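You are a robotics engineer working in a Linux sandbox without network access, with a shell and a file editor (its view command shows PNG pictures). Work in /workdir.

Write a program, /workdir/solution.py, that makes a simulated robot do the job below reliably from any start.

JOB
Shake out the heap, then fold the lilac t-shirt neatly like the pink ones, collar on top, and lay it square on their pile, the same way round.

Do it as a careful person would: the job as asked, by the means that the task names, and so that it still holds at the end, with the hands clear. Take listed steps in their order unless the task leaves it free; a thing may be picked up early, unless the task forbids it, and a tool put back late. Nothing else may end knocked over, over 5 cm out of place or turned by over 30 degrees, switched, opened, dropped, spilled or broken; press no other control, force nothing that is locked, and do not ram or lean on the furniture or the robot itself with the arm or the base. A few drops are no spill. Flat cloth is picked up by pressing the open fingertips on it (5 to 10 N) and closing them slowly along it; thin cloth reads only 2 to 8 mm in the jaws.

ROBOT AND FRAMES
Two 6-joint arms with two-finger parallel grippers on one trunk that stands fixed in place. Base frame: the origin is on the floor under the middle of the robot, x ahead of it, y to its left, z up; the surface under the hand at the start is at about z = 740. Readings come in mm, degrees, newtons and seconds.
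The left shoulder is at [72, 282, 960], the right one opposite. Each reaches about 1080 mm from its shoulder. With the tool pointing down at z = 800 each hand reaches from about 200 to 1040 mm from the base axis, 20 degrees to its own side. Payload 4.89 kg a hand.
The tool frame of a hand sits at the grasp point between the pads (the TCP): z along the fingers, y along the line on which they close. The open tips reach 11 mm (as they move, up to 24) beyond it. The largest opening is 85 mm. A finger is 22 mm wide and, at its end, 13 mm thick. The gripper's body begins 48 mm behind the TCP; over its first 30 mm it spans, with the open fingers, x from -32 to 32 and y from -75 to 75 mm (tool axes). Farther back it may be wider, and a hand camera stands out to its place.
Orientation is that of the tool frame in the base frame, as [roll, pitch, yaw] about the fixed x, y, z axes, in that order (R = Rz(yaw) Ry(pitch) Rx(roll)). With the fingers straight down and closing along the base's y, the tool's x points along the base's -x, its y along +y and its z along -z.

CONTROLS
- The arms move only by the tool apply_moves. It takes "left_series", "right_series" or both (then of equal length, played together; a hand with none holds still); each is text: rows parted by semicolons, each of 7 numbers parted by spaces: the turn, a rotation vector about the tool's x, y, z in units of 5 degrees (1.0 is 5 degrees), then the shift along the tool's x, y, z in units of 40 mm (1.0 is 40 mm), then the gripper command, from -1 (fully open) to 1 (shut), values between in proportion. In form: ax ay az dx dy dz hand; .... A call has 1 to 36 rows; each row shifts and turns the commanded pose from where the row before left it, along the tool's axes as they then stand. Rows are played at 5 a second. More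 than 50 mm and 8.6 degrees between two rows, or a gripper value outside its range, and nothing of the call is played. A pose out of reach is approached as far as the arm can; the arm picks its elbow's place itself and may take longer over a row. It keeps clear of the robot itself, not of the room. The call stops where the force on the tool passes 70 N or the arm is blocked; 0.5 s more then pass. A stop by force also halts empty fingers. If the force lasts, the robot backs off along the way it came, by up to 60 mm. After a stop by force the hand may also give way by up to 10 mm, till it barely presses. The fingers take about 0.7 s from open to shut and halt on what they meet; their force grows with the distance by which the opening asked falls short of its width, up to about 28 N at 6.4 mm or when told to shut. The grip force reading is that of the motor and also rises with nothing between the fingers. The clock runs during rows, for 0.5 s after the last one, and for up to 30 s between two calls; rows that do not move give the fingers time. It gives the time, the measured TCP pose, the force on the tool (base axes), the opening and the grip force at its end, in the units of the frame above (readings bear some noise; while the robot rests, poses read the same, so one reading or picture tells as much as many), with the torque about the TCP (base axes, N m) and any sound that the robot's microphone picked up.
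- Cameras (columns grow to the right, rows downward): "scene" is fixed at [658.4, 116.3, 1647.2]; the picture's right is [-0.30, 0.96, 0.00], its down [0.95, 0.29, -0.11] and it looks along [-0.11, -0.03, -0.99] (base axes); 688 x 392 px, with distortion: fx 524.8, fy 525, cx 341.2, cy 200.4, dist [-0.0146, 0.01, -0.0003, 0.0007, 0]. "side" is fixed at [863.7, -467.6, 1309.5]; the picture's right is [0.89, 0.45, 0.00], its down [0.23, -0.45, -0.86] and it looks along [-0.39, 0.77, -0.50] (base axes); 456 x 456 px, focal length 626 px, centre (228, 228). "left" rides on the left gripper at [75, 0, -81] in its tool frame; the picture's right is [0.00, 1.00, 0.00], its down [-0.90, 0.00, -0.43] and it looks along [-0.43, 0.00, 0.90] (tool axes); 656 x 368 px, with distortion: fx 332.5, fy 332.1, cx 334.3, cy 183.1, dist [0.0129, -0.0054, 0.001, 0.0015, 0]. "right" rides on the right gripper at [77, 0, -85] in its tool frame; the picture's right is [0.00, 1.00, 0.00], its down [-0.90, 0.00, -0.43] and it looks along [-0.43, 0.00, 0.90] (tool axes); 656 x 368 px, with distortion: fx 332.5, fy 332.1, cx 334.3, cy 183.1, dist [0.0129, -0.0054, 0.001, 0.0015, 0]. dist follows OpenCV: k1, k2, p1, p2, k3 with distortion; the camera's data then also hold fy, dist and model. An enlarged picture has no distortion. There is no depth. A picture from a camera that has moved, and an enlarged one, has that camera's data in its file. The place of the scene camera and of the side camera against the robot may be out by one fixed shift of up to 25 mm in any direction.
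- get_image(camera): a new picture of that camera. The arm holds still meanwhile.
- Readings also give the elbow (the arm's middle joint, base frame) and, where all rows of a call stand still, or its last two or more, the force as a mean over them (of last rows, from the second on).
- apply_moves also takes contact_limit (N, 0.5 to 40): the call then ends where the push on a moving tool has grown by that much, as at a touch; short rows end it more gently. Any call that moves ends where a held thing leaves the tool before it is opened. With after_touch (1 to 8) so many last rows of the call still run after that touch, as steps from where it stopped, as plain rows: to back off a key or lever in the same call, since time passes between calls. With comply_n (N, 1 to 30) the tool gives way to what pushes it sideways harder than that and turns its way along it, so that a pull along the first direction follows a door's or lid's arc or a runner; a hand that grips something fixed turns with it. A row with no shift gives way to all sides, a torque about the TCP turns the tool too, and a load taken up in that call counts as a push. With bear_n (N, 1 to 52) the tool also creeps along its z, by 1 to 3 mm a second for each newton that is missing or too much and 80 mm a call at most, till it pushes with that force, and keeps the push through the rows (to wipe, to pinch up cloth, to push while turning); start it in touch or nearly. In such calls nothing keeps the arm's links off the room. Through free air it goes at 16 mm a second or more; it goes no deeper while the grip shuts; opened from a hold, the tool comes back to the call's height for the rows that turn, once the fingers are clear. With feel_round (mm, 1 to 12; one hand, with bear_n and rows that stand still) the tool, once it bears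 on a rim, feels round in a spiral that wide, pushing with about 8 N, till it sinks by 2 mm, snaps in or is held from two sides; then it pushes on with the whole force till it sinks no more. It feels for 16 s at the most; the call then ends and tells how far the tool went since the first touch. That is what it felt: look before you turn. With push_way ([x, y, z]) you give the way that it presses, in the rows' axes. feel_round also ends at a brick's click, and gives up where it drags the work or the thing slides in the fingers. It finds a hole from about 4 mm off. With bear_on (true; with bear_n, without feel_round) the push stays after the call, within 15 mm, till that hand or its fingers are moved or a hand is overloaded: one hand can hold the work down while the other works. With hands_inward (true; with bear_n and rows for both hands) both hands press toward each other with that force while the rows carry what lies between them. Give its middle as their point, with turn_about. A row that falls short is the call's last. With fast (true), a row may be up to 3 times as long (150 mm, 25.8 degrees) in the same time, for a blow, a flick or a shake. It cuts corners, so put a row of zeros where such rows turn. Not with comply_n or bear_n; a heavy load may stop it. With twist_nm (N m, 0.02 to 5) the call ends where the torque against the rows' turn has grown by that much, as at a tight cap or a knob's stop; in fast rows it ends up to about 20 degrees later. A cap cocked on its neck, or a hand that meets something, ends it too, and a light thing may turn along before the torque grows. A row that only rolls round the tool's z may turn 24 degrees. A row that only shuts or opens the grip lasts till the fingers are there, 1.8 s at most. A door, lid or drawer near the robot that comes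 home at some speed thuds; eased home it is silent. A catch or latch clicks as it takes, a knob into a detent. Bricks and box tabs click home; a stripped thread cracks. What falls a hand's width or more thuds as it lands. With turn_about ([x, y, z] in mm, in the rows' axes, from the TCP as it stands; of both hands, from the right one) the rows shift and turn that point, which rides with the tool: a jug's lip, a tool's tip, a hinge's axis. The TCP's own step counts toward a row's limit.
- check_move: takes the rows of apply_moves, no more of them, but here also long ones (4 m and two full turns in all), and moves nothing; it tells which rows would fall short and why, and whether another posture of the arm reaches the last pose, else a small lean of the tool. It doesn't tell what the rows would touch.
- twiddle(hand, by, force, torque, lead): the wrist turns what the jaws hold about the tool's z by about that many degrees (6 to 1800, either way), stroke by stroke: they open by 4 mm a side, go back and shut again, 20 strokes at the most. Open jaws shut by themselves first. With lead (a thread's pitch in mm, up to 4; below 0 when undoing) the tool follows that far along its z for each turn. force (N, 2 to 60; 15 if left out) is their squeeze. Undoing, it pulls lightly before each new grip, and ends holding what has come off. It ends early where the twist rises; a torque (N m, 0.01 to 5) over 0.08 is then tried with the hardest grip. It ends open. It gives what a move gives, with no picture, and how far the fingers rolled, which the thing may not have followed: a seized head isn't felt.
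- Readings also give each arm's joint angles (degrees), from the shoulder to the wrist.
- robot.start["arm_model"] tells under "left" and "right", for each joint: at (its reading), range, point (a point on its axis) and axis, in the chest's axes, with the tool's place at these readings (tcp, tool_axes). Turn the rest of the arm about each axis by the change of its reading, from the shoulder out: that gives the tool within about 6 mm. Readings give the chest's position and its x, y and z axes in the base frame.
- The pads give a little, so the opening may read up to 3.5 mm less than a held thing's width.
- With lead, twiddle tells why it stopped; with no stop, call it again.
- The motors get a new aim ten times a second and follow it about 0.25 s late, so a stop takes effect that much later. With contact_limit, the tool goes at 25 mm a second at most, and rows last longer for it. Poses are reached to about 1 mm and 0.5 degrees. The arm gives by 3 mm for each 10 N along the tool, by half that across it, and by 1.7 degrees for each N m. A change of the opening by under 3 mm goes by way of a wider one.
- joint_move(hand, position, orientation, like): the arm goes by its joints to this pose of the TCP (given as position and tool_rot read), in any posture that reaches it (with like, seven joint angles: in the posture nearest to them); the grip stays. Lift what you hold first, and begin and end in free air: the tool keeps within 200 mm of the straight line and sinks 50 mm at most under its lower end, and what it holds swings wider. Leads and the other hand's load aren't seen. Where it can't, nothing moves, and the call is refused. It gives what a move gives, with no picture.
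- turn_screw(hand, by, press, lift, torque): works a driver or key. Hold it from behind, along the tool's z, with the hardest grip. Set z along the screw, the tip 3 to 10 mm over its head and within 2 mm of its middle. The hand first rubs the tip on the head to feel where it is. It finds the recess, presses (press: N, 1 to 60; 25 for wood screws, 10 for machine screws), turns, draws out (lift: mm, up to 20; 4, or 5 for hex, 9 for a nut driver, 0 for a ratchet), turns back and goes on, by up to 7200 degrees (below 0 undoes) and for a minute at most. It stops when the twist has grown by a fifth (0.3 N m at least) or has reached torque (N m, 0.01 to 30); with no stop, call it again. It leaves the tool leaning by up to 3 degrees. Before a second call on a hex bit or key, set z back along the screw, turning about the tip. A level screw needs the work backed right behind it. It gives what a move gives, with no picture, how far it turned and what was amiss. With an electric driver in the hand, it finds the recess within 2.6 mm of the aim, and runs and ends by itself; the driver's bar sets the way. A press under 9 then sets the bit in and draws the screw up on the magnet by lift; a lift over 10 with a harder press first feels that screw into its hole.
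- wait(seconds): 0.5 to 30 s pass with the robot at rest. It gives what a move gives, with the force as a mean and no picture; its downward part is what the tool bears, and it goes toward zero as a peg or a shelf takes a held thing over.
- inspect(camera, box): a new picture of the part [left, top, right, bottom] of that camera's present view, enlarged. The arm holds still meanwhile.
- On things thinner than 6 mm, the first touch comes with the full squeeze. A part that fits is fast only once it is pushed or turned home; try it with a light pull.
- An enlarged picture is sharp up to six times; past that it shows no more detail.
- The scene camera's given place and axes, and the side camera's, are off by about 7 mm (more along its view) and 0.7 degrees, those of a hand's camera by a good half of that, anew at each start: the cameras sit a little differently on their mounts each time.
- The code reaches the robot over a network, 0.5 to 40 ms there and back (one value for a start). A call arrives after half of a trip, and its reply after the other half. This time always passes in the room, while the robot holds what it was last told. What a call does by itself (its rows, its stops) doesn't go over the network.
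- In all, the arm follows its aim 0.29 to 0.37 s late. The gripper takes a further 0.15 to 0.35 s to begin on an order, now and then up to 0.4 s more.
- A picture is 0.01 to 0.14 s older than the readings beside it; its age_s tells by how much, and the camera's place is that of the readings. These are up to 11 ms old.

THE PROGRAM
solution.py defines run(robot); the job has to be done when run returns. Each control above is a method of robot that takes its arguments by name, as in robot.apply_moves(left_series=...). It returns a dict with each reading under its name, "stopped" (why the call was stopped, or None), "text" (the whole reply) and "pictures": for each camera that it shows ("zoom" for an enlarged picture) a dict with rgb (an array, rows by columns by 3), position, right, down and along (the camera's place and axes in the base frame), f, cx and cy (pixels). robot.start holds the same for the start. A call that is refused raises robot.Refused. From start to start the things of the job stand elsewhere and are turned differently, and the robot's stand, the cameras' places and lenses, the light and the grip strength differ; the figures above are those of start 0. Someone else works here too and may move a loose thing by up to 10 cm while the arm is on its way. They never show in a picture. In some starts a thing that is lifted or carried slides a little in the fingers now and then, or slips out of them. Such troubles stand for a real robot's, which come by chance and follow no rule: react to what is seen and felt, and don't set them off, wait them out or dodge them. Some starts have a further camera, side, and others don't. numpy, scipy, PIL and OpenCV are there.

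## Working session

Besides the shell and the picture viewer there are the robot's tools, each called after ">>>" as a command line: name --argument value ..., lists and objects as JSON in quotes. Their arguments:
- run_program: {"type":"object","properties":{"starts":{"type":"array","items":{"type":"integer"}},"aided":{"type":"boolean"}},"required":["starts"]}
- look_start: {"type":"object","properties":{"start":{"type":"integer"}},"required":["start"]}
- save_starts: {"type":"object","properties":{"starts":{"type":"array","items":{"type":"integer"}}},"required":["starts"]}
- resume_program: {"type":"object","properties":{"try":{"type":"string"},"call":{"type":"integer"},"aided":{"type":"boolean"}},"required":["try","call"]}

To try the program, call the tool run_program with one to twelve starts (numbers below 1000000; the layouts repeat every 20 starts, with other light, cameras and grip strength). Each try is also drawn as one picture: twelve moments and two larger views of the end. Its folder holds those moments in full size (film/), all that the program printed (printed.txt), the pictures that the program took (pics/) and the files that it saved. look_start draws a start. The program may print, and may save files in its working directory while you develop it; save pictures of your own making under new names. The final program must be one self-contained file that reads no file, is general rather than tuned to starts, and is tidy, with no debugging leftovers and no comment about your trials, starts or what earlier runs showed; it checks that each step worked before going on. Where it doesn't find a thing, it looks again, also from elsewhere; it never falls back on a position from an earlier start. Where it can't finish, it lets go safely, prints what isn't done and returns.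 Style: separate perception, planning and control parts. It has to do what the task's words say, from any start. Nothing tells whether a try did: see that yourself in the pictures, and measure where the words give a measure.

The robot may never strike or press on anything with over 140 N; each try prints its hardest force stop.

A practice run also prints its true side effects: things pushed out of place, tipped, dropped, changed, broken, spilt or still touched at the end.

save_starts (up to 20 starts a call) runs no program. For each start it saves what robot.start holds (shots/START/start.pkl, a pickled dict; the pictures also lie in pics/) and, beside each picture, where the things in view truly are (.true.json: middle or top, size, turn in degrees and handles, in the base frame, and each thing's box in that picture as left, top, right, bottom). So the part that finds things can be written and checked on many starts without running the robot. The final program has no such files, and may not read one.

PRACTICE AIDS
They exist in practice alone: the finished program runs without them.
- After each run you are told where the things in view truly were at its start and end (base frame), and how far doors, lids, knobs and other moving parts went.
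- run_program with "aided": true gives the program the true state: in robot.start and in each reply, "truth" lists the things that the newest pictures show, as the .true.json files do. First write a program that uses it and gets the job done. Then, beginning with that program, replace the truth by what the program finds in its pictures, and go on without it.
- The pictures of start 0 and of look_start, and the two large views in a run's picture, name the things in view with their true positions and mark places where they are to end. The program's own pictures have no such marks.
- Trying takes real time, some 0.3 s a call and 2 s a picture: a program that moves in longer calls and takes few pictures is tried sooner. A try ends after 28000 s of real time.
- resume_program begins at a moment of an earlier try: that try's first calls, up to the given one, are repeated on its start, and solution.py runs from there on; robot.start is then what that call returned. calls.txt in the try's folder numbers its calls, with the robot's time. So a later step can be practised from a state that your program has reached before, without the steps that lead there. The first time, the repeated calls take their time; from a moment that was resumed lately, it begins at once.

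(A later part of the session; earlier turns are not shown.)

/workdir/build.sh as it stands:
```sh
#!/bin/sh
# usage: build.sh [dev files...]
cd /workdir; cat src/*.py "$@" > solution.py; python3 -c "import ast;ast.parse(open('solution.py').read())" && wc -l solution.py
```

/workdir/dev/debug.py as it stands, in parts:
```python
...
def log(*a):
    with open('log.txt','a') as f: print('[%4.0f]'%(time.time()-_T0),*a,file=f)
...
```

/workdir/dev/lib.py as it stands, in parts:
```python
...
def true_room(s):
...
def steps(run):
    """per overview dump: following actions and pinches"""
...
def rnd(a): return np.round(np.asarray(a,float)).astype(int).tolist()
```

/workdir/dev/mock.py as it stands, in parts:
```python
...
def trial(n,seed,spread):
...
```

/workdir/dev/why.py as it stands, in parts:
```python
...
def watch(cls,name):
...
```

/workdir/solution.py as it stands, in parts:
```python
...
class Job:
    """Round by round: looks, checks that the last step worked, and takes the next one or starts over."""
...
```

```bash
cd /workdir && cat dev/mock.py; cat tmp/o1 | sed -n 7p
```

```text
exec(open('dev/lib.py').read())
import time,traceback,copy
class Stop(BaseException): pass
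class Fake:
    class Refused(Exception): pass
    def __init__(s,n):
        s.start=pickle.load(open(f'shots/{n}/start.pkl','rb')); s.r={k:v for k,v in s.start.items() if k!='pictures'}; s.t=0; s.rng=np.random.default_rng(0)
        s.arms={h:Arm(h,s.start) for h in HANDS}; s.yaw={h:0. for h in HANDS}
    def check_move(s,**k): return {'text':'every row is in reach'}
    def apply_moves(s,left_series=None,right_series=None,fast=False,**k):
        r=dict(s.r); cut=None; lost=None; P=float(os.environ.get('P',0))
        shut=[h for h,ser in (('left',left_series),('right',right_series)) if ser and float(ser.split()[-1])==1 and s.r[h+'_opening']>1]
        if shut and s.rng.random()<P*(2 if 'bear_n' in k else 1):
            lost=s.rng.choice(shut)
            if 'bear_n' not in k: cut=s.rng.integers(1,(left_series or right_series).count(';')+2)
        for h,ser in (('left',left_series),('right',right_series)):
            if not ser: continue
            p=np.array(r[h+'_position'],float); R=Rotation.from_euler('xyz',r[h+'_tool_rot'],degrees=True)
            rows=[np.array(x.split(),float) for x in ser.split(';')]; assert len(rows)<=36; rows=rows[:cut]
            for v in rows:
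                m=3 if fast else 1
                assert np.linalg.norm(v[:3])*5<=8.6*m and np.linalg.norm(v[3:6])*40<=50*m,(v,fast)
                p=p+R.apply(v[3:6]*40); R=R*Rotation.from_rotvec(np.radians(v[:3]*5))
                s.yaw[h]+=wrap(yaw_and_lean(R)[0]-s.yaw[h])
            if 'bear_n' in k: p=p+R.apply([0,0,5])
            r[h+'_position']=p; r[h+'_tool_rot']=R.as_euler('xyz',degrees=True); r[h+'_opening']=0. if h==lost or v[6]==1 and s.r[h+'_opening']<1 else max((1-v[6])*42.5,2.5)
            j=list(r[h+'_joint angles']); j[6]=OUTWARD[h]*(s.yaw[h]-s.arms[h].bearing(p)); r[h+'_joint angles']=j
        s.t+=0.5+0.2*len(rows)+(2 if 'bear_n' in k else 0)+(1 if len(rows)==1 else 0); r['stopped']='slip' if cut else None; s.r=r; return r
def fake_shape(poly,flower=None):
    m=cv2.fillPoly(np.zeros(MAP_X.shape,np.uint8),[np.array([px(p) for p in poly])],1)>0
    s=Silhouette.__new__(Silhouette); Outline.__init__(s,m); s.middle=places(m).mean(0); s.stitched=np.zeros_like(m); f=np.zeros(m.shape,np.uint8)
    if flower is not None: cv2.circle(f,px(flower),24,1,-1)
    s.flower=f>0; return s
def full(half): half=np.array(half,float); return np.vstack([half,half[::-1]*[1,-1]])
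FOLD=[NAPE,NECK,(19,106),(470,104)]; TUCK=[NAPE,NECK,SHOULDER,(80,215),(190,215),ARMPIT,HEM]
def trial(n,seed,spread):
    rng=np.random.default_rng(seed); rb=Fake(n); rb.rng=rng; J=Job(rb); room=true_room(n); J.room.__dict__.update(room.__dict__); J.lane=choose_lane(room)
    J.survey=lambda:None; J.hands.look=lambda side:None; J.MAX_ROUNDS=int(os.environ.get('N',14))
    st={'last':None,'up':rng.random()<0.5,'redo':rng.random()<0.4}; logs=[]
    if not spread: st.update(last='hang_by_hem',redo=False); J.lay=Lay('hem',{'left':0})
    def wrapm(name):
        f=getattr(J,name)
        def g(*a,**k):
            try: out=f(*a,**k)
            except Trouble as e:
                fr=traceback.extract_tb(e.__traceback__); logs.append(f'FAIL-{name}{J.stage}@{fr[1].lineno}'+('(held)' if any(J.hands.holds(h) for h in HANDS) else '')); raise
            logs.append(name.replace('hang_by_','')+(':'+J.lay.kind if name=='hang_by_two' else ''))
            st['last']=name; st[name]=st.get(name,0)+1; return out
        setattr(J,name,g)
    for m in ('hang_by_one','hang_by_two','hang_by_hem','fold','place'): wrapm(m)
    def so(r): logs.append('STARTOVER'); raise Stop
    J.start_over=so
    def overview():
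        x,y=max(room.edge+80,420),J.lane.point(200,0)[1]
        J.look_from(left=vantage((room.edge+150,room.wall-270),460),right=vantage(room.pile.centre-[100,0],420))
        J.look_from(**{side:vantage((x,y+135*OUTWARD[side]),490,-3) for side in HANDS})
        L=J.lane; last=st['last']; g=J.lay.ends; fl=None
        jit=Frame(L.centre+rng.uniform(-1,1,2)*[10,18]+[6,-5],L.angle+rng.uniform(-3,3)) if 'jit' not in st else st['jit']
        if last is None or not g: poly=[np.array([room.edge+230,room.wall-490])+direction(a)*rng.uniform(80,135) for a in range(0,360,30)]
        elif last=='hang_by_one':
            top=np.array([room.edge+290,room.wall-690]); F=Frame(g['left'],heading(top-g['left'])); D=distance(top,g['left'])-30
            poly=F.world([(-15,-12),(-15,12),(D-120,110),(D,rng.uniform(-80,80)),(D-100,-110)])
        elif last=='hang_by_two' and J.lay.kind=='two':
            sd=rng.choice([-1,1]); P=mirrored([NAPE,NECK,SHOULDER,CUFF_TOP,CUFF_LOW,ARMPIT,HEM,(150,-240),CUFF_TOP*[1,-1],SHOULDER*[1,-1],NECK*[1,-1]],sd)
            a,b=P[6],P[8]; F=Frame(np.zeros(2),-sd*90-heading(a-b)); F.centre=(g['left']+g['right'])/2-F.world((a+b)/2); poly=F.world(P); fl=F.world(PRINT) if st['up'] else None
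        elif last=='hang_by_two':
            F=Frame(L.point(350-465,L.local((g['left']+g['right'])/2)[1]+rng.uniform(-15,15)),L.angle); poly=F.world(full([(130,250),CUFF_LOW,ARMPIT,HEM])); fl=F.point(170,0) if rng.random()<0.15 else None
        elif last=='hang_by_hem':
            if st['redo']: st['redo']=False; poly=jit.world(full(TUCK[:-1]+[(430,174)])); fl=jit.point(170,0) if rng.random()<0.5 else None
            else: poly=jit.world(full(TUCK)); st['jit']=jit
        elif J.stage<3: poly=jit.world(np.vstack([FOLD,np.array(TUCK if J.stage==1 else FOLD,float)[::-1]*[1,-1]]))
        else: poly=jit.world(full([NAPE,NECK,(19,106),(238,106)]))
        return fake_shape(poly,fl)
    J.overview=overview
    def settle():
        P=room.pile; J.look_from(left=J.rest_pose("left"),right=vantage(P.centre-[60,0],400))
        if st['place']>1: raise Stop
        J.frame=Frame(P.point(120,25),P.angle+180); J.advance(fake_shape(J.frame.world(full([NAPE,NECK,(19,106),(238,106)]))))
    J.settle=settle
    t=time.time()
    import io,contextlib
    try:
        with contextlib.redirect_stdout(io.StringIO()) as out: J.run()
    except Stop: pass
    print(n,'e%d lane %d,%d,%.0f'%(room.edge,J.lane.centre[0]-room.edge,J.lane.centre[1],J.lane.angle),'t=%.0f cpu %.0f'%(rb.t,time.time()-t),*logs,set(out.getvalue().split('\n'))-{''} or '',flush=True)
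if __name__=='__main__':
    for n in map(int,sys.argv[2:]): trial(n,n+100*int(sys.argv[1]),not os.environ.get('FOLD'))
6 e450 lane 0,95,-5 t=279 cpu 17 one one two:two two:sleeves hem FAIL-hang_by_two0@183 FAIL-hang_by_hem0@203 FAIL-hang_by_hem0@203 two:sleeves FAIL-hang_by_hem0@203 FAIL-hang_by_hem0@203 two:sleeves FAIL-hang_by_hem0@203 FAIL-hang_by_hem0@203 two:sleeves hem fold fold fold place place {'Not done: the shirt is not neatly laid on the pile.'}
```

```bash
cd /workdir && cat src/c_shirt.py src/c_shirt2.py; cat dev/debug.py dev/wrap.py; cat dev/finalends.py
```

```text
# --------------------------------------------------------------------------
# Perception: the shirt
# --------------------------------------------------------------------------

# The flat shirt's landmarks: how far down from the neck, and how far out from the middle.
NAPE, NECK, SHOULDER, CUFF_TOP, CUFF_LOW, ARMPIT, HEM, HEM_MIDDLE, PRINT, MIDDLE = (np.array(p, float) for p in (
    (14, 0), (0, 55), (38, 152), (117, 266), (207, 208), (195, 172), (470, 174), (470, 0), (170, 0), (230, 0)))
HALF_RIM = [NAPE, NECK, SHOULDER, CUFF_TOP, CUFF_LOW, ARMPIT, HEM, HEM_MIDDLE]
SIDES = (1, -1)


def mirrored(points, side):
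    return np.asarray(points, float) * [1, side]


def pattern(*corners, sides=SIDES):
    """Rows of a point and its outward normal along the rim, from corners of the left half, neck first."""
    rows = []
    for a, b in zip(corners, corners[1:]):
        count = max(int(distance(a, b) / 12), 1)
        rows += [[a + (k + 0.5) / count * (b - a), left_of(unit(b - a))] for k in range(count)]
    return np.vstack([mirrored(rows, side) for side in sides])


WHOLE = pattern(*HALF_RIM)
STITCHED = np.vstack([pattern(NAPE, NECK), pattern(CUFF_TOP, CUFF_LOW), pattern(HEM, HEM_MIDDLE)])
PLAIN = np.vstack([pattern(NECK, SHOULDER, CUFF_TOP), pattern(CUFF_LOW, ARMPIT, HEM)])
TOP_END = pattern(NAPE, NECK, NECK + 0.7 * (SHOULDER - NECK))
BODY = np.vstack([TOP_END, pattern(ARMPIT + [45, 0], HEM, HEM_MIDDLE)])


class Outline:
    """A patch on the table: its rim, and every place's distance from it, below zero inside."""

    def __init__(self, mask):
        self.mask, self.area = mask, area(mask)
        outside, inside = (cv2.distanceTransform(m.astype(np.uint8), cv2.DIST_L2, 5) for m in (~mask, mask))
        self.gap = cv2.GaussianBlur(CELL * (outside - inside + mask - 0.5), (0, 0), 1.0)
        self.slopes = np.gradient(cv2.GaussianBlur(self.gap, (0, 0), 2.0), CELL)
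        rim = max(cv2.findContours(mask.astype(np.uint8), cv2.RETR_EXTERNAL, cv2.CHAIN_APPROX_NONE)[0], key=len)
        self.rim = rim[:, 0, ::-1] * CELL + MAP_ORIGIN

    def normals(self, xy):
        return np.stack([sample(slope, xy, 0) for slope in self.slopes], -1)

    def tips(self, radius=36.0):
        """The rim's convex corners and how full of cloth a disc round each is."""
        kernel = disc(radius).astype(np.float32)
        fullness = sample(cv2.filter2D(self.mask.astype(np.float32), -1, kernel / kernel.sum()), self.rim)
        fullness = ndimage.gaussian_filter1d(fullness, 2, mode="wrap")
        sharpest_nearby = fullness <= ndimage.minimum_filter1d(fullness, 25, mode="wrap")
        sharp = sharpest_nearby & (fullness < max(0.44, fullness.min() + 0.01))
        return self.rim[sharp], fullness[sharp]

    def extreme(self, way, near=None, within=np.inf):
        """The rim's farthest point in a direction, among those near a place."""
        beyond = 0 if near is None else np.maximum(np.linalg.norm(self.rim - near, axis=1) - within, 0)
        return self.rim[np.argmax(self.rim @ unit(way) - 3 * beyond)]

    def inward(self, point, radius=50.0):
        cloth = places(self.mask)
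        return unit(cloth[np.linalg.norm(cloth - point, axis=1) < radius].mean(0) - point)

    def _reach(self, frame, starts, way):
        lengths = np.arange(0.0, 400.0)
        outside = sample(self.gap, frame.world(starts[:, None] + lengths[:, None] * way)) > 0
        return np.where(outside.any(1), outside.argmax(1), lengths[-1])

    def breadths(self, frame, alongs, side):
        """How far the patch goes out to one side of the frame's axis, at these places along it."""
        return self._reach(frame, np.outer(alongs, [1, 0]), [0, side])

    def ends(self, frame, acrosses, way, start=120.0):
        """Where along the frame the patch ends, forwards or backwards, at these places across it."""
        return start + way * self._reach(frame, np.outer(acrosses, [0, 1]) + [start, 0], [way, 0])


def flat_shirt():
    """The flat shirt's outline, drawn at some place on the map, and its frame there."""
    frame = Frame(MAP_XY.mean((0, 1)) - MIDDLE, 0.0)
    corners = frame.world(np.vstack([HALF_RIM, mirrored(HALF_RIM[::-1], -1)]))
    mask = cv2.fillPoly(np.zeros(MAP_X.shape, np.uint8), [np.round(cells(corners)[:, ::-1]).astype(np.int32)], 1)
    return Outline(mask > 0), frame


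FLAT, FLAT_FRAME = flat_shirt()


def lilac_patch(views, height):
    """Where the shirt is, where it is lilac, and where any view sees."""
    votes, count = np.zeros(MAP_X.shape, np.float32), np.zeros(MAP_X.shape, np.float32)
    for view in views:
        colours, seen = view.from_above(height)
        votes += is_lilac(colours) & seen
        count += seen
    lilac = cv2.GaussianBlur(votes / np.maximum(count, 1), (0, 0), 1.5) > 0.5
    patch = largest(morph(morph(lilac, cv2.MORPH_CLOSE, 4), cv2.MORPH_OPEN, 4))
    return ndimage.binary_fill_holes(patch), lilac, count > 0


def wholly_seen(views, height):
    mask, _, known = lilac_patch(views, height)
    return area(mask) > 15000 and area(morph(mask, cv2.MORPH_DILATE, 6) & ~known) < 300


def stitch_marks(view, height):
    """The places on the shirt's rim beside which a dark line runs, as it does at hem, cuffs and collar."""
    mask = lilac_patch([view], height)[0]
    if not mask.any():
        return np.zeros((0, 2))
    outline = Outline(mask)
    rim = ndimage.gaussian_filter1d(outline.rim, 5, axis=0, mode="wrap")
    normals = ndimage.gaussian_filter1d(outline.normals(outline.rim), 5, axis=0, mode="wrap")
    normals /= np.maximum(np.linalg.norm(normals, axis=1, keepdims=True), 1e-6)
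    strip = view.colours(rim[:, None] - np.arange(5.0, 24.0)[:, None] * normals[:, None], height)[0]
    light = ndimage.gaussian_filter(np.log(strip.mean(-1) + 4), (5, 0.7), mode=("wrap", "nearest"))
    dip = np.minimum(light[:, :-8], light[:, 8:]) - light[:, 4:-4]
    return rim[dip.max(1) > 0.036]


class Silhouette(Outline):
    """The lilac shirt as seen from above."""

    def __init__(self, views, height):
        mask, lilac, known = lilac_patch(views, height)
        if area(mask) < 4000:
            raise Trouble("the lilac shirt is not in sight")
        super().__init__(mask)
        self.middle = places(mask).mean(0)
        self.flower = largest(morph(mask & ~lilac & known, cv2.MORPH_OPEN, 4))
        marks = np.vstack([stitch_marks(view, height) for view in views])
        self.stitched = np.zeros(MAP_X.shape, bool)
        self.stitched[tuple(np.round(cells(marks[np.abs(sample(self.gap, marks)) < 12])).astype(int).T)] = True
        self.stitched = morph(self.stitched, cv2.MORPH_DILATE, 12)

    def agreement(self, part, poses, slack):
        """For each pose and each point of a pattern: where it lies, and how well the rim runs there, from 0 to 1."""
        axes = pose_axes(poses)
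        points, normals = poses[:, None, :2] + (part[:, 0] - MIDDLE) @ axes, part[:, 1] @ axes
        facing = np.sum(self.normals(points) * normals, -1)
        return points, np.clip((facing - 0.5) / 0.35, 0, 1) / (1 + (sample(self.gap, points) / slack) ** 4)

    def match(self, part, frame, slack):
        return float(self.agreement(part, pose_of(frame)[None], slack)[1].mean())

    def align(self, part, frame):
        """The frame near the given one that best lays the pattern on the rim."""
        return frame_of(climb(lambda poses, slack: self.agreement(part, poses, slack)[1].mean(1), pose_of(frame), 6)[1])


def pose_of(frame):
    """The place of the shirt's middle and its heading, as one row."""
    return np.r_[frame.world(MIDDLE), frame.angle]


def frame_of(pose):
    return Frame(Frame(pose[:2], pose[2]).world(-MIDDLE), float(wrap(pose[2])))


def pose_axes(poses):
    along = direction(poses[:, 2]).T
    return np.stack([along, along[:, ::-1] * [-1, 1]], 1)


def climb(score, pose, least_slack):
    """The best score near a pose, and its pose, in ever finer steps."""
    steps = np.array(list(itertools.product((0, -1, 1), repeat=3)), float)
    for size in (12, 8, 5, 3, 2, 1):
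        nearby = pose + steps * [size, size, size / 3]
        values = score(nearby, least_slack + 0.7 * size)
        pose = nearby[values.argmax()]
    return values.max(), pose


def likeness(shape, poses, slack):
    """How well the flat shirt at these poses explains the rim, its stitching and the print, and holds all the cloth."""
    total = 0.0
    for part, bonus in ((STITCHED, 1.0), (PLAIN, -0.7)):
        points, agreement = shape.agreement(part, poses, slack)
        total += np.sum(agreement * (1 + bonus * sample(shape.stitched, points, 0)), 1)
    rim = (shape.rim[::8] - poses[:, None, :2]) @ pose_axes(poses).transpose(0, 2, 1)
    total -= 1.5 * np.clip((sample(FLAT.gap, FLAT_FRAME.world(rim + MIDDLE), 0) - 15) / 50, 0, 1.5).sum(1)
    if area(shape.flower) > 1200:
        off = poses[:, :2] + (PRINT - MIDDLE) @ pose_axes(poses) - places(shape.flower).mean(0)
        total += 8 - 24 * np.clip((np.linalg.norm(off, axis=1) - 45) / 60, 0, 1)
    return total / len(WHOLE)


def find_shirt(shape):
    """The frame of the shirt's flat part, or None where no pose is clearly the best."""
    trials = np.array([[*Frame(tip, angle).world(MIDDLE - mirrored(landmark, side)), angle]
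                       for tip in shape.tips()[0] for landmark in (HEM, CUFF_TOP, NECK) for side in SIDES
                       for angle in np.arange(0.0, 360.0, 6.0)])
    found = []
    for trial in trials[np.argsort(-likeness(shape, trials, 20.0))[:60]]:
        if sum(abs(wrap(trial[2] - pose[2])) < 25 for _, pose in found) < 3:
            found.append(climb(lambda poses, slack: likeness(shape, poses, slack), trial, 11))
    best, pose = max(found, key=lambda entry: entry[0])
    second = max((value for value, other in found if abs(wrap(other[2] - pose[2])) > 40), default=0.0)
    return frame_of(pose) if best > 0.33 and best - second > 0.075 else None


def hem_corners(shape, frame):
    return [shape.extreme(mirrored([1, 1], side) @ frame.axes()) for side in SIDES]


def sleeve_tips(shape, frame):
    return [shape.extreme(mirrored([-0.35, 1], side) @ frame.axes()) for side in SIDES]


def shortfall(frame, points, landmark):
    """How far two places are from the flat shirt's left and right landmark, taken together."""
    return sum(distance(point, frame.world(mirrored(landmark, side))) for point, side in zip(points, SIDES))


def shows_print(shape, frame):
    return area(shape.flower) > 1200 and distance(places(shape.flower).mean(0), frame.world(PRINT)) < 75


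def find_free_edge(shape, ends):
    """Of a shirt that hung between two hands: the corner that hung lowest, and the held end to which its hem leads."""
    across = unit(ends["left"] - ends["right"])
    apex = shape.extreme(-left_of(across))
    mates = [shape.extreme(OUTWARD[side] * across, ends[side], 50) for side in HANDS]

    def hem_like(mate):
        line = np.linspace(apex, mate, 30)
        return (40 * sample(shape.stitched, line, 0).mean() - np.abs(sample(shape.gap, line)).mean()
                - max(distance(apex, mate) - 340, 0) / 5)
    return [apex, max(mates, key=hem_like)]


# --------------------------------------------------------------------------
# Perception: checks on the folds. Each gives the shirt's frame, or None.
# --------------------------------------------------------------------------

FOLDED_WIDTH, FOLDED_LENGTH = 206.0, 230.0
LOWER_BODY = np.arange(240.0, 441.0, 20.0)
STRIP = np.arange(60.0, 441.0, 20.0)
BUNDLE = np.arange(50.0, 201.0, 15.0)


def at_neck(shape, frame):
    """The frame slid along its axis to where the shirt begins."""
    return Frame(frame.point(shape.ends(frame, [-55, 55], -1).mean(), 0), frame.angle)


def centred(shape, frame, alongs):
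    """The frame moved onto the line midway between the two long edges, and the widths across it."""
    left, right = (shape.breadths(frame, alongs, side) for side in SIDES)
    slope, offset = np.polyfit(alongs, (left - right) / 2, 1)
    return at_neck(shape, Frame(frame.point(0, offset), frame.angle + np.degrees(np.arctan(slope)))), left + right


def check_flat(shape, frame, lane):
    """Face down near the lane, at its full length and width."""
    if area(shape.flower) > 1200 or abs(wrap(frame.angle - lane.angle)) > 20:
        return None
    frame = at_neck(shape, shape.align(BODY, frame))
    hem = shape.ends(frame, np.arange(-120, 121, 40), 1)
    sides = np.array([shape.breadths(frame, LOWER_BODY, side) for side in SIDES])
    flat = (shape.match(TOP_END, frame, 14) > 0.7 and np.median(hem) > 455 and hem.min() > 443
            and sides.min() > 138 and np.median(sides.sum(0)) > 325)
    return frame if flat else None


def check_first_side(shape, frame):
    """One long edge is the fold; the other side still lies flat."""
    folded, flat = shape.breadths(frame, STRIP, 1), shape.breadths(frame, LOWER_BODY, -1)
    return frame if 76 < folded.min() and folded.max() < 130 and flat.min() > 130 else None


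def check_second_side(shape, frame):
    """An even strip, as wide as the pink shirts and still at full length."""
    frame, widths = centred(shape, frame, STRIP)
    even = np.abs(widths - FOLDED_WIDTH).max() < 35 and abs(np.median(widths) - FOLDED_WIDTH) < 20
    return frame if even and shape.ends(frame, [-70, 0, 70], 1).min() > 430 else None


def check_bundle(shape, frame, slack=0.0):
    """A rectangle of about the pink shirts' size, with nothing sticking out."""
    frame, widths = centred(shape, frame, BUNDLE)
    lengths = shape.ends(frame, np.arange(-75, 76, 25), 1)
    width, length = np.median(widths), np.median(lengths)
    sized = abs(width - FOLDED_WIDTH) < 24 + slack and abs(length - FOLDED_LENGTH) < 24 + slack
    even = np.ptp(widths) < 30 + 2 * slack and np.ptp(lengths) < 24 + slack and shape.area < 1.06 * width * length
    return frame if sized and even else None


def check_on_pile(shape, pile):
    """Still a neat bundle, with the print showing and the collar at the pink ones' end."""
    frame = check_bundle(shape, Frame(shape.middle + 120 * direction(pile.angle), pile.angle + 180), 8)
    return frame if frame and shows_print(shape, frame) else None


def bundle_middle(shape, frame):
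    return frame.point(np.median(shape.ends(frame, np.arange(-75, 76, 25), 1)) / 2, 0)


def pile_shift(views, pile):
    """How far the pile has moved, judged by the pink that shows beside the shirt on it."""
    pink = morph(agreed(views, PILE_HEIGHT - 2, is_pink)[0], cv2.MORPH_OPEN, 6)
    if area(pink) < 3000:
        return np.zeros(2)
    low, high = np.percentile(pile.local(places(pink)), [1, 99], axis=0)
    half = np.array([pile.length, pile.width]) / 2
    return (np.where(high - half > 28, high - half, 0) + np.where(low + half < -28, low + half, 0)) @ pile.axes()

# ---- development only ----
import time, pickle, traceback
_T0=time.time(); _N=[0]
def log(*a):
    with open('log.txt','a') as f: print('[%4.0f]'%(time.time()-_T0),*a,file=f)
def rnd(a): return np.round(np.asarray(a,float)).astype(int).tolist()
class Spy:
    def __init__(s,r): s.r=r; s.truth=None; s.start=r.start; s.Refused=r.Refused; s.n=0; s.clock=r.start['clock']
    def __getattr__(s,name):
        fn=getattr(s.r,name)
        def call(**kw):
            t=time.time()
            try: L=fn(**kw)
            except s.r.Refused as e: log('REFUSED',name,e); raise
            s.n+=1
            if name=='apply_moves':
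                k=[v for a,v in kw.items() if a.endswith('series')][0].count(';')+1
                extra=[l for l in L['text'].split('\n') if not l.startswith(('clock','left_','right_','chest','left joints','right joints'))]
                log('#%d t=%.1f (+%.1f, %.0fs) %d rows'%(s.n,L['clock'],L['clock']-s.clock,time.time()-t,k),{a:v for a,v in kw.items() if not a.endswith('series')} or '',
                    *['| %s %s f%s o%.1f g%.0f'%(h[0].upper(),rnd(L[h+'_position']),rnd(L[h+'_ft_force']),L[h+'_opening'],L[h+'_grasp_force']) for h in HANDS if h+'_series' in kw],*extra)
                s.clock=L['clock']
                if L['stopped'] and 'contact_limit' not in kw: log('STOP',{h:(rnd(L[h+'_tool_rot']),rnd(L[h+'_joint angles'])) for h in HANDS},kw)
            if L.get('truth'): s.truth=L['truth']
            return L
        return call
def dump(name,obj):
    _N[0]+=1
    with open('%02d_%s.pkl'%(_N[0],name),'wb') as f: pickle.dump(obj,f)
    log('dump %02d_%s'%(_N[0],name))
def dump_views(name,views,**more):
    dump(name,dict(views=[(v.picture,np.packbits(v.hidden),v.balance) for v in views],**more))

def _traced(cls,name,show=None):
    f=getattr(cls,name)
    def g(self,*a,**k):
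        log('>>',name,*([show(*a,**k)] if show else []))
        try: return f(self,*a,**k)
        except Trouble as e:
            log('!!',name,type(e).__name__,e); raise
    g.__name__=name; setattr(cls,name,g)
for _m in ('survey','hang_by_one','fold','place','let_go'): _traced(Job,_m)
_traced(Job,'hang_by_two',lambda shape,tips,kind,*a:(kind,*a))
_traced(Job,'hang_by_hem',lambda f,c,*a:a)
_traced(Job,'start_over',lambda r:r)
_views=[]; _J=[]
_look=Hands.look
def look(self,side,*a,**k):
    v=_look(self,side,*a,**k); _views.append(v); return v
Hands.look=look
def _state(self):
    return dict(room={k:(getattr(v,'__dict__',v)) for k,v in self.room.__dict__.items()},lane=self.lane.__dict__,lay=self.lay.__dict__,stage=self.stage,frame=self.frame and self.frame.__dict__)
_sil=Silhouette.__init__
def sil(self,views,height):
    J=_J[0]; dump_views('ov',views,**_state(J)); _sil(self,views,height)
    log('stage',J.stage,'area %.0f flower %.0f'%(self.area,area(self.flower)),'pile',rnd(J.room.pile.centre),'%.1f'%J.room.pile.angle,rnd([J.room.pile.length,J.room.pile.width]),'lane',rnd(J.lane.centre))
Silhouette.__init__=sil
def _checked(name,alongs):
    f=globals()[name]
    def g(shape,frame,*a):
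        out=f(shape,frame,*a); F=out or (frame if name=='check_first_side' else centred(shape,frame,alongs)[0])
        log('CHECK',name,bool(out),'L',rnd(shape.breadths(F,alongs[::2],1)),'R',rnd(shape.breadths(F,alongs[::2],-1)),'ends',rnd(shape.ends(F,np.arange(-75,76,25),1)),'area',int(shape.area))
        return out or (F if LENIENT else None)
    globals()[name]=g
for _n,_a in (('check_first_side',STRIP),('check_second_side',STRIP),('check_bundle',BUNDLE)): _checked(_n,_a)
_settle=Job.settle
def settle(self):
    out=_settle(self); log('SETTLE',out,'aim',rnd(self.aim)); return out
Job.settle=settle
_pinch=Hands.pinch
def pinch(self,poses,*a,**k):
    log('PINCH',{s:(rnd(p.tip),round(p.yaw),rnd(p.lean),round(p.opening)) for s,p in poses.items()}); return _pinch(self,poses,*a,**k)
Hands.pinch=pinch
def snap(rb):
    rb.get_image(camera='side' if 'side' in rb.start['pictures'] else 'scene'); log('snap',rb.n)
_carry=Hands.carry
def carry(self,*a,**k):
    try: return _carry(self,*a,**k)
    finally:
        if _J[0].stage>0 or _J[0].frame: snap(self.robot)
Hands.carry=carry
_round=Job.take_round
def take_round(self):
    if time.time()-_T0>BUDGET and self.stage==0 or LENIENT and (self.corrections>1 or _J[1:]): raise Budget('budget')
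    out=_round(self)
    return out
Job.take_round=take_round
_so=Job.start_over
def start_over(self,r):
    if LENIENT and self.stage==4: _J.append(1)
    _so(self,r)
Job.start_over=start_over
LENIENT=False; BUDGET=6500
class Budget(BaseException): pass
_work=Job.work
def work(self):
    try: return _work(self)
    except Exception: log('STRAY',traceback.format_exc()); raise
Job.work=work
def run(robot):
    rb=Spy(robot)
    try:
        J=Job(rb); _J.append(J); J.run(); log('DONE'); print('t=%.0f'%rb.clock)
    except (Exception,Budget) as e:
        log('END',traceback.format_exc()); print('ended t=%.0f'%rb.clock,type(e).__name__,e)
# python3 dev/finalends.py 016 : last right-hand picture of each run from above, with measures against the pile's first sighting
exec(open('dev/finalseq.py').read().split("if __name__=='__main__':\n    T")[0])
T=[]
for run in sorted(glob.glob(f'runs/{sys.argv[1]}_start*'),key=lambda r:int(r.split('start')[1])):
    fs=[f for g in groups(run) for k,f in g if 'right' in f]
    if len(fs)<4: continue
    bal=colour_balance(view_of(fs[0])); V=[replace(view_of(f),balance=bal) for f in fs]
    pile=next(p for p in (find_pile([v]) for v in V[1:]) if p); sh=Silhouette(V[-1:],PILE_HEIGHT+16)
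    F,w=centred(sh,Frame(sh.middle+120*direction(pile.angle),pile.angle+180),BUNDLE); L=sh.ends(F,np.arange(-75,76,25),1)
    print(run[5:],'size %d x %d (pink %d x %d)'%(np.median(w),np.median(L),pile.width,pile.length),'off',np.round(pile.local(bundle_middle(sh,F))),'skew %.1f'%wrap(F.angle+180-pile.angle),'print',shows_print(sh,F))
    k=1.2; g=np.arange(190,-190,-k); G=np.stack(np.meshgrid(g+pile.centre[0],g+pile.centre[1],indexing='ij'),-1)
    t=np.clip(V[-1].colours(G,55)[0][...,::-1],0,255).astype(np.uint8).copy()
    P=np.array([pile.point(a*pile.length/2,b*pile.width/2) for a,b in((1,1),(1,-1),(-1,-1),(-1,1))]); c=pile.centre
    cv2.polylines(t,[np.c_[(c[1]+190-P[:,1])/k,(c[0]+190-P[:,0])/k].astype(int)],True,(0,255,0),1); cv2.putText(t,run.split('start')[1],(3,18),0,0.6,(0,255,255),2); T.append(t)
cv2.imwrite('tmp/zoom.png',sheet(T,4))
```

```bash
cd /workdir && head -20 dev/lib.py; cat dev/why.py; cat dev/randmock.py; nproc
```

```text
import glob,pickle,sys,os
for _f in sorted(glob.glob('/workdir/src/*.py')): exec(compile(open(_f).read(),_f,'exec'))
sys.path.insert(0,'/workdir/dev')
from mont import mont
def loadv(f):
    d=pickle.load(open(f,'rb'))
    if 'views' in d:
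        d['views']=[View(p,np.unpackbits(h)[:p['rgb'].shape[0]*p['rgb'].shape[1]].reshape(p['rgb'].shape[:2])>0,b) for p,h,b in d['views']]
    return d
def mosaic(views,h=0):
    acc=np.zeros(MAP_X.shape+(3,),np.float32); n=np.zeros(MAP_X.shape,bool)
    for v in views:
        c,s=v.from_above(h); m=s&~n; acc[m]=c[m]; n|=s
    return np.clip(acc[...,::-1],0,255).astype(np.uint8).copy()
def px(xy,k=1): 
    c=cells(xy); return tuple(int(round(v*k)) for v in (c[1],c[0]))
def drawbox(im,b,col):
    if b is None: return
    P=[b.point(a*b.length/2,c*b.width/2) for a,c in((1,1),(1,-1),(-1,-1),(-1,1))]
    cv2.polylines(im,[np.array([px(p) for p in P])],True,col,1); cv2.line(im,px(b.centre),px(b.point(100,0)),col,1)
# python3 dev/why.py w597 : dissect failures of a random layout (found by its tag in tmp/o1, tmp/o2)
exec(open('dev/mock.py').read().split("if __name__")[0])
def rand_room(seed,k):
    g=np.random.default_rng(1000*seed+k); u=g.uniform
    e=g.choice([300,350,400,450,500])+u(-6,4); w=g.choice([590,640,690])+u(-12,8)
    room=Room(e,w,Box(np.array([e+u(185,285),w-u(865,960)]),u(-35,35),223,201,41),Box(np.array([e+u(370,500),w-u(150,215)]),u(-27,27),300,230,100))
    return room,int(g.integers(20))
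def dissect(P,ways):
    out=[]
    for i in range(1,len(ways['left'])):
        for sh in (0.5,1):
            ps={s:ways[s][i-1].between(ways[s][i],sh) for s in HANDS}; H={s:P._hull(s,[ps[s]]) for s in HANDS}
            r={'arms':P._arm_risk(H['left'][1],H['right'][1])[0]}
            for s in HANDS: r[s[0]+'strain']=H[s][0][0]; r[s[0]+'room']=P._room_risk(H[s][1])[0]
            k=max(r,key=r.get); out.append((r[k],k,i-1+sh,len(ways['left'])-1,{s[0]:(rnd(p.tip),round(p.yaw),rnd(p.lean)) for s,p in ps.items()}))
    w=max(out,key=lambda o:o[0]); return '%.2f %s at %.1f/%d %s'%w
last=[]; _plan=Planner.plan
def plan(self,now,goals):
    ways,r=_plan(self,now,goals); last.append((r,self,ways)); return ways,r
Planner.plan=plan
def watch(cls,name):
    f=getattr(cls,name)
    def g(self,*a,**k):
        last.clear()
        try: return f(self,*a,**k)
        except Unreachable:
            who=[fr.name for fr in traceback.extract_stack() if fr.filename.endswith('f_job.py')][-3:]
            if any(x in ' '.join(who) for x in os.environ.get('ONLY','').split(',')):
                print('  ',name,who,dissect(*min(last,key=lambda e:e[0])[1:]) if last else 'no stance',file=sys.stderr)
            raise
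    setattr(cls,name,g)
if __name__=='__main__':
  watch(Planner,'choose_grips'); watch(Hands,'move')
  for a in sys.argv[1:]:
    seed,k=map(int,a.split(':')); room,n=rand_room(seed,k); true_room=lambda n:copy.deepcopy(room)
    print(a,'wall',round(room.wall),'pile',rnd(room.pile.centre),round(room.pile.angle),flush=True); trial(n,1000*seed+k,not os.environ.get('FOLD'))
exec(open('dev/mock.py').read().split("if __name__")[0])
seed=int(sys.argv[1])
for k in range(int(sys.argv[2])):
    g=np.random.default_rng(1000*seed+k); u=g.uniform
    e=g.choice([300,350,400,450,500])+u(-6,4); w=g.choice([590,640,690])+u(-12,8)
    room=Room(e,w,Box(np.array([e+u(185,285),w-u(865,960)]),u(-35,35),223,201,41),Box(np.array([e+u(370,500),w-u(150,215)]),u(-27,27),300,230,100))
    true_room=lambda n:copy.deepcopy(room)
    print('w%d p%d,%d,%d b%d,%d,%d'%(w,room.pile.centre[0]-e,w-room.pile.centre[1],room.pile.angle,room.basket.centre[0]-e,w-room.basket.centre[1],room.basket.angle),end=' ')
    trial(int(g.integers(20)),1000*seed+k,True)
2
```

```bash
cd /workdir && export OMP_NUM_THREADS=1 OPENBLAS_NUM_THREADS=1 && sed 's#/workdir/src/#/workdir/tmp/src_021/#' dev/lib.py > tmp/lib_021.py && sed "s#dev/lib.py#tmp/lib_021.py#" dev/mock.py > tmp/mock_021.py && (python3 tmp/mock_021.py 5 6 15 16 > tmp/o1 2>&1 &) ; cat > tmp/why6.py <<'E'
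exec(open('dev/why.py').read().split("if __name__=='__main__':\n  watch")[0])
watch(Planner,'choose_grips'); watch(Hands,'move')
for n in map(int,sys.argv[2:]):
    r=true_room(n); print(n,'wall',r.wall,'pile',rnd(r.pile.centre),r.pile.angle,'basket',rnd(r.basket.centre),r.basket.angle,r.basket.length,r.basket.width,flush=True)
    trial(n,n+100*int(sys.argv[1]),True)
E
grep -n "def rnd\|def true_room" dev/*.py; N=20 python3 tmp/why6.py 5 6 15 2>&1 | cut -c1-400; sleep 10; cat tmp/o1 | cut -c1-400
```

```text
dev/debug.py:7:def rnd(a): return np.round(np.asarray(a,float)).astype(int).tolist()
dev/lib.py:48:def true_room(s):
dev/lib.py:120:def rnd(a): return np.round(np.asarray(a,float)).astype(int).tolist()
dev/rooms.py:2:def true_room(s):
6 wall 585.0 pile [688, -320] 5.0 basket [850, 428] -169.0 300 230
   move ['first_in_reach', 'hang_by_two', 'take'] 1.25 arms at 7.0/7 {'l': ([525, -118, 806], -5, [40, -3]), 'r': ([560, 283, 801], -8, [-8, 1])}
   choose_grips ['first_in_reach', 'hang_by_hem', 'take'] no stance
   choose_grips ['first_in_reach', 'hang_by_hem', 'take'] no stance
   choose_grips ['first_in_reach', 'hang_by_hem', 'take'] no stance
   choose_grips ['first_in_reach', 'hang_by_hem', 'take'] no stance
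   choose_grips ['first_in_reach', 'hang_by_hem', 'take'] no stance
   choose_grips ['first_in_reach', 'hang_by_hem', 'take'] no stance
6 e450 lane 0,95,-5 t=281 cpu 19 one one two:two two:sleeves hem FAIL-hang_by_two0@183 FAIL-hang_by_hem0@203 FAIL-hang_by_hem0@203 two:sleeves FAIL-hang_by_hem0@203 FAIL-hang_by_hem0@203 two:sleeves FAIL-hang_by_hem0@203 FAIL-hang_by_hem0@203 two:sleeves hem fold fold fold place place 
15 wall 602.0 pile [674, -329] 2.0 basket [900, 432] 0 300 230
   move ['first_in_reach', 'hang_by_two', 'take'] 1.35 arms at 7.0/7 {'l': ([558, -126, 806], -4, [40, -3]), 'r': ([594, 276, 800], 22, [0, 0])}
   choose_grips ['first_in_reach', 'hang_by_hem', 'take'] no stance
   choose_grips ['first_in_reach', 'hang_by_hem', 'take'] no stance
15 e500 lane -20,96,-8 t=234 cpu 20 one one two:two two:sleeves hem FAIL-hang_by_two0@183 FAIL-hang_by_hem0@203 FAIL-hang_by_hem0@203 two:sleeves hem fold fold fold place place 
6 e450 lane 0,95,-5 t=279 cpu 20 one one two:two two:sleeves hem FAIL-hang_by_two0@174 FAIL-hang_by_hem0@194 FAIL-hang_by_hem0@194 two:sleeves FAIL-hang_by_hem0@194 FAIL-hang_by_hem0@194 two:sleeves FAIL-hang_by_hem0@194 FAIL-hang_by_hem0@194 two:sleeves hem fold fold fold place place {'Not done: the shirt is not neatly laid on the pile.'}
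15 e500 lane -20,96,-8 t=234 cpu 21 one one two:two two:sleeves hem FAIL-hang_by_two0@174 FAIL-hang_by_hem0@194 FAIL-hang_by_hem0@194 two:sleeves hem fold fold fold place place 
```

```bash
cd /workdir && cat > dev/force.py <<'E'

# ---- development only: force the reach fallbacks ----
_run=run
def run(robot):
    k=int(abs(robot.start['left_position'][0])*10+abs(robot.start['right_position'][1])*10)
    SHORT=(35,55)[k%2]; SLACK=(15,30)[k//2%2]; SINGLY=k//4%2
    print('forced: short',SHORT,'slack',SLACK,'singly',SINGLY); log('forced',SHORT,SLACK,SINGLY)
    _lay=lay_on_pile; _trail=trail_by_hem; _fir=Job.first_in_reach
    globals()['lay_on_pile']=lambda p,b,l,t,short:_lay(p,b,l,t,max(short,SHORT))
    globals()['trail_by_hem']=lambda p,lane,slack:_trail(p,lane,max(slack,SLACK))
    def fir(self,steps):
        if SINGLY and isinstance(steps,list) and steps[0][0].__name__=='go': steps=steps[2:]+steps[:2]
        return _fir(self,steps)
    Job.first_in_reach=fir
    _run(robot)
E
./build.sh dev/debug.py dev/wrap.py dev/force.py
```

```text
1805 solution.py
```

>>> run_program --starts '[710001,710102,710207,710308,710410,710511,710613,710715]'

```text
start 710001: the program ran to its end; ended at 219 s after 181 calls; force stops 0; side effects: none; picture: runs/022_start710001/film.png
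truly, at the start (base frame, mm): lilac t-shirt middle [646.0, 193.0, 772.0]; white laundry basket middle [865.0, 519.0, 790.0], turned 172.0 degrees; folded pink t-shirt middle [653.0, -238.0, 771.0], turned -102.0 degrees; folded pink t-shirt middle [662.0, -241.0, 750.0], turned -104.0 degrees
truly, at the end (base frame, mm): lilac t-shirt middle [626.0, -237.0, 798.0]; folded pink t-shirt middle [653.0, -238.0, 771.0], turned -102.0 degrees; folded pink t-shirt middle [662.0, -241.0, 750.0], turned -104.0 degrees
forced: short 55 slack 15 singly 0
Done: the lilac shirt lies folded on the pile.
t=219

start 710102: the program ran to its end; ended at 216 s after 181 calls; force stops 0; side effects: none; picture: runs/022_start710102/film.png
truly, at the start (base frame, mm): lilac t-shirt middle [642.0, 86.0, 772.0]; folded pink t-shirt middle [665.0, -301.0, 771.0], turned -112.0 degrees; folded pink t-shirt middle [675.0, -297.0, 750.0], turned -115.0 degrees; white laundry basket middle [780.0, 418.0, 790.0], turned 178.0 degrees
truly, at the end (base frame, mm): lilac t-shirt middle [670.0, -308.0, 797.0]; folded pink t-shirt middle [665.0, -301.0, 771.0], turned -112.0 degrees; folded pink t-shirt middle [675.0, -297.0, 750.0], turned -115.0 degrees
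forced: short 35 slack 15 singly 0
Done: the lilac shirt lies folded on the pile.
t=216

start 710207: the program ran to its end; ended at 298 s after 271 calls; force stops 0; side effects: none; picture: runs/022_start710207/film.png
truly, at the start (base frame, mm): lilac t-shirt middle [672.0, 198.0, 770.0]; folded pink t-shirt middle [682.0, -244.0, 771.0], turned -72.0 degrees
truly, at the end (base frame, mm): lilac t-shirt middle [682.0, -241.0, 796.0]; folded pink t-shirt middle [682.0, -244.0, 771.0], turned -72.0 degrees; folded pink t-shirt middle [692.0, -230.0, 750.0], turned -75.0 degrees
forced: short 35 slack 15 singly 1
Done: the lilac shirt lies folded on the pile.
t=298

start 710308: the program ran to its end; ended at 290 s after 241 calls; force stops 0; side effects: none; picture: runs/022_start710308/film.png
truly, at the start (base frame, mm): lilac t-shirt middle [747.0, 149.0, 772.0]; folded pink t-shirt middle [750.0, -311.0, 771.0], turned -85.0 degrees; folded pink t-shirt middle [763.0, -303.0, 750.0], turned -88.0 degrees; white laundry basket middle [912.0, 451.0, 790.0], turned -167.0 degrees
truly, at the end (base frame, mm): lilac t-shirt middle [727.0, -306.0, 797.0]; folded pink t-shirt middle [750.0, -311.0, 771.0], turned -85.0 degrees; folded pink t-shirt middle [763.0, -303.0, 750.0], turned -88.0 degrees
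forced: short 55 slack 15 singly 0
Done: the lilac shirt lies folded on the pile.
t=290

start 710410: the program ran to its end; ended at 232 s after 195 calls; force stops 0; side effects: none; picture: runs/022_start710410/film.png
truly, at the start (base frame, mm): lilac t-shirt middle [747.0, 150.0, 772.0]; folded pink t-shirt middle [779.0, -282.0, 771.0], turned -76.0 degrees
truly, at the end (base frame, mm): lilac t-shirt middle [770.0, -280.0, 798.0]; folded pink t-shirt middle [779.0, -282.0, 771.0], turned -76.0 degrees; folded pink t-shirt middle [789.0, -269.0, 750.0], turned -78.0 degrees
forced: short 35 slack 15 singly 0
A step failed: the left hand has no hold of the shirt.
Done: the lilac shirt lies folded on the pile.
t=232

start 710511: the program ran to its end; ended at 572 s after 517 calls; force stops 0; side effects: none; picture: runs/022_start710511/film.png
truly, at the start (base frame, mm): lilac t-shirt middle [522.0, 204.0, 770.0]; white laundry basket middle [738.0, 486.0, 790.0], turned -166.0 degrees; folded pink t-shirt middle [496.0, -193.0, 771.0], turned -65.0 degrees; folded pink t-shirt middle [503.0, -185.0, 750.0], turned -68.0 degrees
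truly, at the end (base frame, mm): lilac t-shirt middle [488.0, -199.0, 796.0]; folded pink t-shirt middle [496.0, -193.0, 771.0], turned -65.0 degrees; folded pink t-shirt middle [503.0, -185.0, 750.0], turned -68.0 degrees
forced: short 35 slack 30 singly 1
Starting over: the shirt did not come down neatly.
A step failed: the left hand has no hold of the shirt.
Done: the lilac shirt lies folded on the pile.
t=572

start 710613: the program ran to its end; ended at 209 s after 181 calls; force stops 0; side effects: none; picture: runs/022_start710613/film.png
truly, at the start (base frame, mm): lilac t-shirt middle [625.0, 94.0, 770.0]; folded pink t-shirt middle [615.0, -298.0, 771.0], turned -64.0 degrees; folded pink t-shirt middle [622.0, -290.0, 750.0], turned -66.0 degrees; white laundry basket middle [815.0, 447.0, 790.0], turned 177.0 degrees
truly, at the end (base frame, mm): lilac t-shirt middle [612.0, -297.0, 800.0]; folded pink t-shirt middle [615.0, -298.0, 771.0], turned -64.0 degrees; folded pink t-shirt middle [622.0, -290.0, 750.0], turned -66.0 degrees
forced: short 35 slack 15 singly 0
Done: the lilac shirt lies folded on the pile.
t=209

start 710715: the program ran to its end; ended at 932 s after 841 calls; force stops 0; side effects: none; picture: runs/022_start710715/film.png
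truly, at the start (base frame, mm): lilac t-shirt middle [713.0, 112.0, 772.0]; folded pink t-shirt middle [674.0, -329.0, 771.0], turned -88.0 degrees; folded pink t-shirt middle [682.0, -324.0, 750.0], turned -91.0 degrees
truly, at the end (base frame, mm): lilac t-shirt middle [725.0, 72.0, 747.0]; white laundry basket middle [951.0, 411.0, 790.0], turned -162.0 degrees; folded pink t-shirt middle [682.0, -324.0, 750.0], turned -91.0 degrees; folded pink t-shirt middle [674.0, -329.0, 771.0], turned -88.0 degrees
forced: short 35 slack 15 singly 1
Starting over: the shirt did not come down neatly.
Starting over: the shirt did not come down neatly.
Starting over: the shirt did not come down neatly.
ended t=932 Budget budget
```

```bash
cd /workdir; cat dev/seq.py | head -40; cat dev/ends.py | head -30; grep -n "CHECK\|SETTLE\|start_over\|>> place\|!!" runs/022_start710715/log.txt | cut -c1-260
```

```text
exec(open('dev/lib.py').read())
if 1:
    b=sys.argv[1]; k=float(os.environ.get('K',0.7)); cols=int(os.environ.get('C',5)); T=[]
    for s in sys.argv[2:]:
        s,_,o=s.partition(':'); t=tiles(f'runs/{b}_start{s}',k,[int(x) for x in o.split(',')] if o else None)
        T+=t+([np.zeros_like(t[0])]*(-len(t)%cols) if not o and t else [])
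    cv2.imwrite('tmp/seq.png',sheet(T,cols))
# python3 dev/ends.py 012 -> end views on the pile
exec(open('dev/lib.py').read())
T=[]
for run in sorted(glob.glob(f'runs/{sys.argv[1]}_start*')):
    fs=sorted(glob.glob(run+'/*.pkl'))
    idx=[int(os.path.basename(f)[:2]) for f in fs if loadv(f)['stage']==4]
    for i in idx:
        t=zoom(run,i,1.2,55,'pile'); d=loadv(glob.glob(f'{run}/{i:02d}_*.pkl')[0]); r=room_of(d); c=r.pile.centre
        P=np.array([r.pile.point(a*r.pile.length/2,b*r.pile.width/2) for a,b in((1,1),(1,-1),(-1,-1),(-1,1))])
        Q=np.c_[(c[1]+190-P[:,1])/1.2,(c[0]+190-P[:,0])/1.2].astype(int); cv2.polylines(t,[Q],True,(0,255,0),1)
        T.append(t)
cv2.imwrite('tmp/zoom.png',sheet(T,4 if len(T)<13 else 5))
137:[2246] CHECK check_first_side True L [91, 87, 86, 88, 91, 91, 90, 88, 88, 87] R [180, 201, 219, 211, 172, 171, 169, 167, 167, 160] ends [459, 458, 457, 463, 462, 463, 471] area 118840
152:[2393] CHECK check_second_side True L [105, 101, 99, 100, 102, 102, 100, 98, 96, 96] R [97, 99, 101, 103, 104, 103, 102, 100, 96, 90] ends [464, 460, 455, 459, 463, 461, 470] area 90012
169:[2653] CHECK check_bundle True L [102, 105, 106, 105, 107, 106] R [101, 105, 106, 105, 106, 108] ends [225, 228, 229, 227, 227, 227, 225] area 46260
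170:[2653] >> place
182:[2922] >> start_over the shirt did not come down neatly
183:[2922] SETTLE False aim [0, 0]
191:[2933] !! hang_by_one Unreachable the arms cannot get at the cloth there
284:[3760] CHECK check_first_side True L [99, 95, 93, 94, 96, 96, 97, 97, 98, 98] R [180, 217, 206, 190, 168, 168, 167, 166, 165, 164] ends [459, 459, 459, 465, 465, 465, 467] area 121636
299:[3847] CHECK check_second_side True L [100, 96, 95, 96, 97, 97, 98, 98, 98, 99] R [96, 95, 96, 97, 98, 99, 99, 99, 99, 95] ends [466, 464, 457, 462, 462, 462, 470] area 88376
314:[3975] CHECK check_bundle True L [102, 103, 103, 103, 101, 100] R [103, 103, 102, 101, 101, 102] ends [232, 232, 232, 232, 231, 230, 228] area 45332
315:[3975] >> place
327:[4202] >> start_over the shirt did not come down neatly
328:[4202] SETTLE False aim [0, 0]
336:[4215] !! hang_by_one Unreachable the arms cannot get at the cloth there
433:[5242] CHECK check_first_side True L [94, 96, 94, 93, 93, 92, 91, 90, 89, 88] R [181, 195, 203, 205, 170, 169, 170, 169, 169, 167] ends [472, 472, 477, 478, 478, 479, 477] area 121516
450:[5363] CHECK check_second_side True L [96, 97, 97, 98, 97, 97, 96, 95, 94, 93] R [97, 97, 96, 96, 98, 98, 98, 97, 95, 92] ends [475, 472, 468, 471, 471, 470, 474] area 88228
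467:[5531] CHECK check_bundle True L [99, 105, 107, 104, 101, 100] R [104, 105, 106, 103, 103, 102] ends [232, 231, 230, 228, 227, 225, 223] area 45704
468:[5531] >> place
480:[5773] >> start_over the shirt did not come down neatly
481:[5773] SETTLE False aim [0, 0]
489:[5786] !! hang_by_one Unreachable the arms cannot get at the cloth there
```

```bash
cd /workdir && grep -n "CHECK\|SETTLE\|start_over\|>> place\|!!" runs/022_start710511/log.txt | cut -c1-260
```

```text
93:[1394] !! hang_by_hem Unreachable the arms cannot get at the cloth there
128:[1815] CHECK check_first_side True L [105, 105, 102, 101, 101, 100, 97, 101, 101, 102] R [182, 210, 217, 195, 172, 169, 168, 168, 167, 168] ends [480, 479, 478, 477, 477, 479, 481] area 127476
143:[1975] CHECK check_second_side True L [103, 102, 99, 98, 99, 98, 96, 101, 104, 104] R [100, 100, 99, 100, 100, 101, 101, 101, 101, 100] ends [480, 483, 474, 474, 473, 476, 479] area 94408
158:[2176] CHECK check_bundle True L [102, 102, 102, 101, 98, 97] R [104, 101, 101, 100, 99, 98] ends [236, 237, 238, 238, 236, 234, 232] area 45644
159:[2176] >> place
171:[2449] >> start_over the shirt did not come down neatly
172:[2449] SETTLE False aim [0, 0]
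184:[2471] !! hang_by_one Trouble the left hand has no hold of the shirt
256:[3152] !! hang_by_hem Unreachable the arms cannot get at the cloth there
291:[3402] CHECK check_first_side True L [102, 101, 97, 96, 97, 96, 95, 94, 95, 93] R [173, 209, 207, 206, 175, 171, 168, 165, 163, 162] ends [483, 483, 482, 482, 486, 485, 487] area 125084
308:[3496] CHECK check_second_side True L [103, 102, 99, 99, 100, 101, 100, 101, 100, 98] R [101, 100, 100, 101, 102, 101, 100, 99, 99, 97] ends [481, 480, 478, 477, 480, 481, 483] area 94364
325:[3629] CHECK check_bundle True L [106, 105, 106, 105, 104, 104] R [104, 107, 106, 104, 104, 104] ends [229, 229, 229, 229, 228, 227, 225] area 46240
326:[3629] >> place
340:[3834] CHECK check_bundle True L [106, 106, 104, 102, 101, 100] R [109, 104, 102, 100, 100, 105] ends [222, 227, 232, 237, 240, 241, 240] area 47476
341:[3834] SETTLE True aim [0, 0]
```

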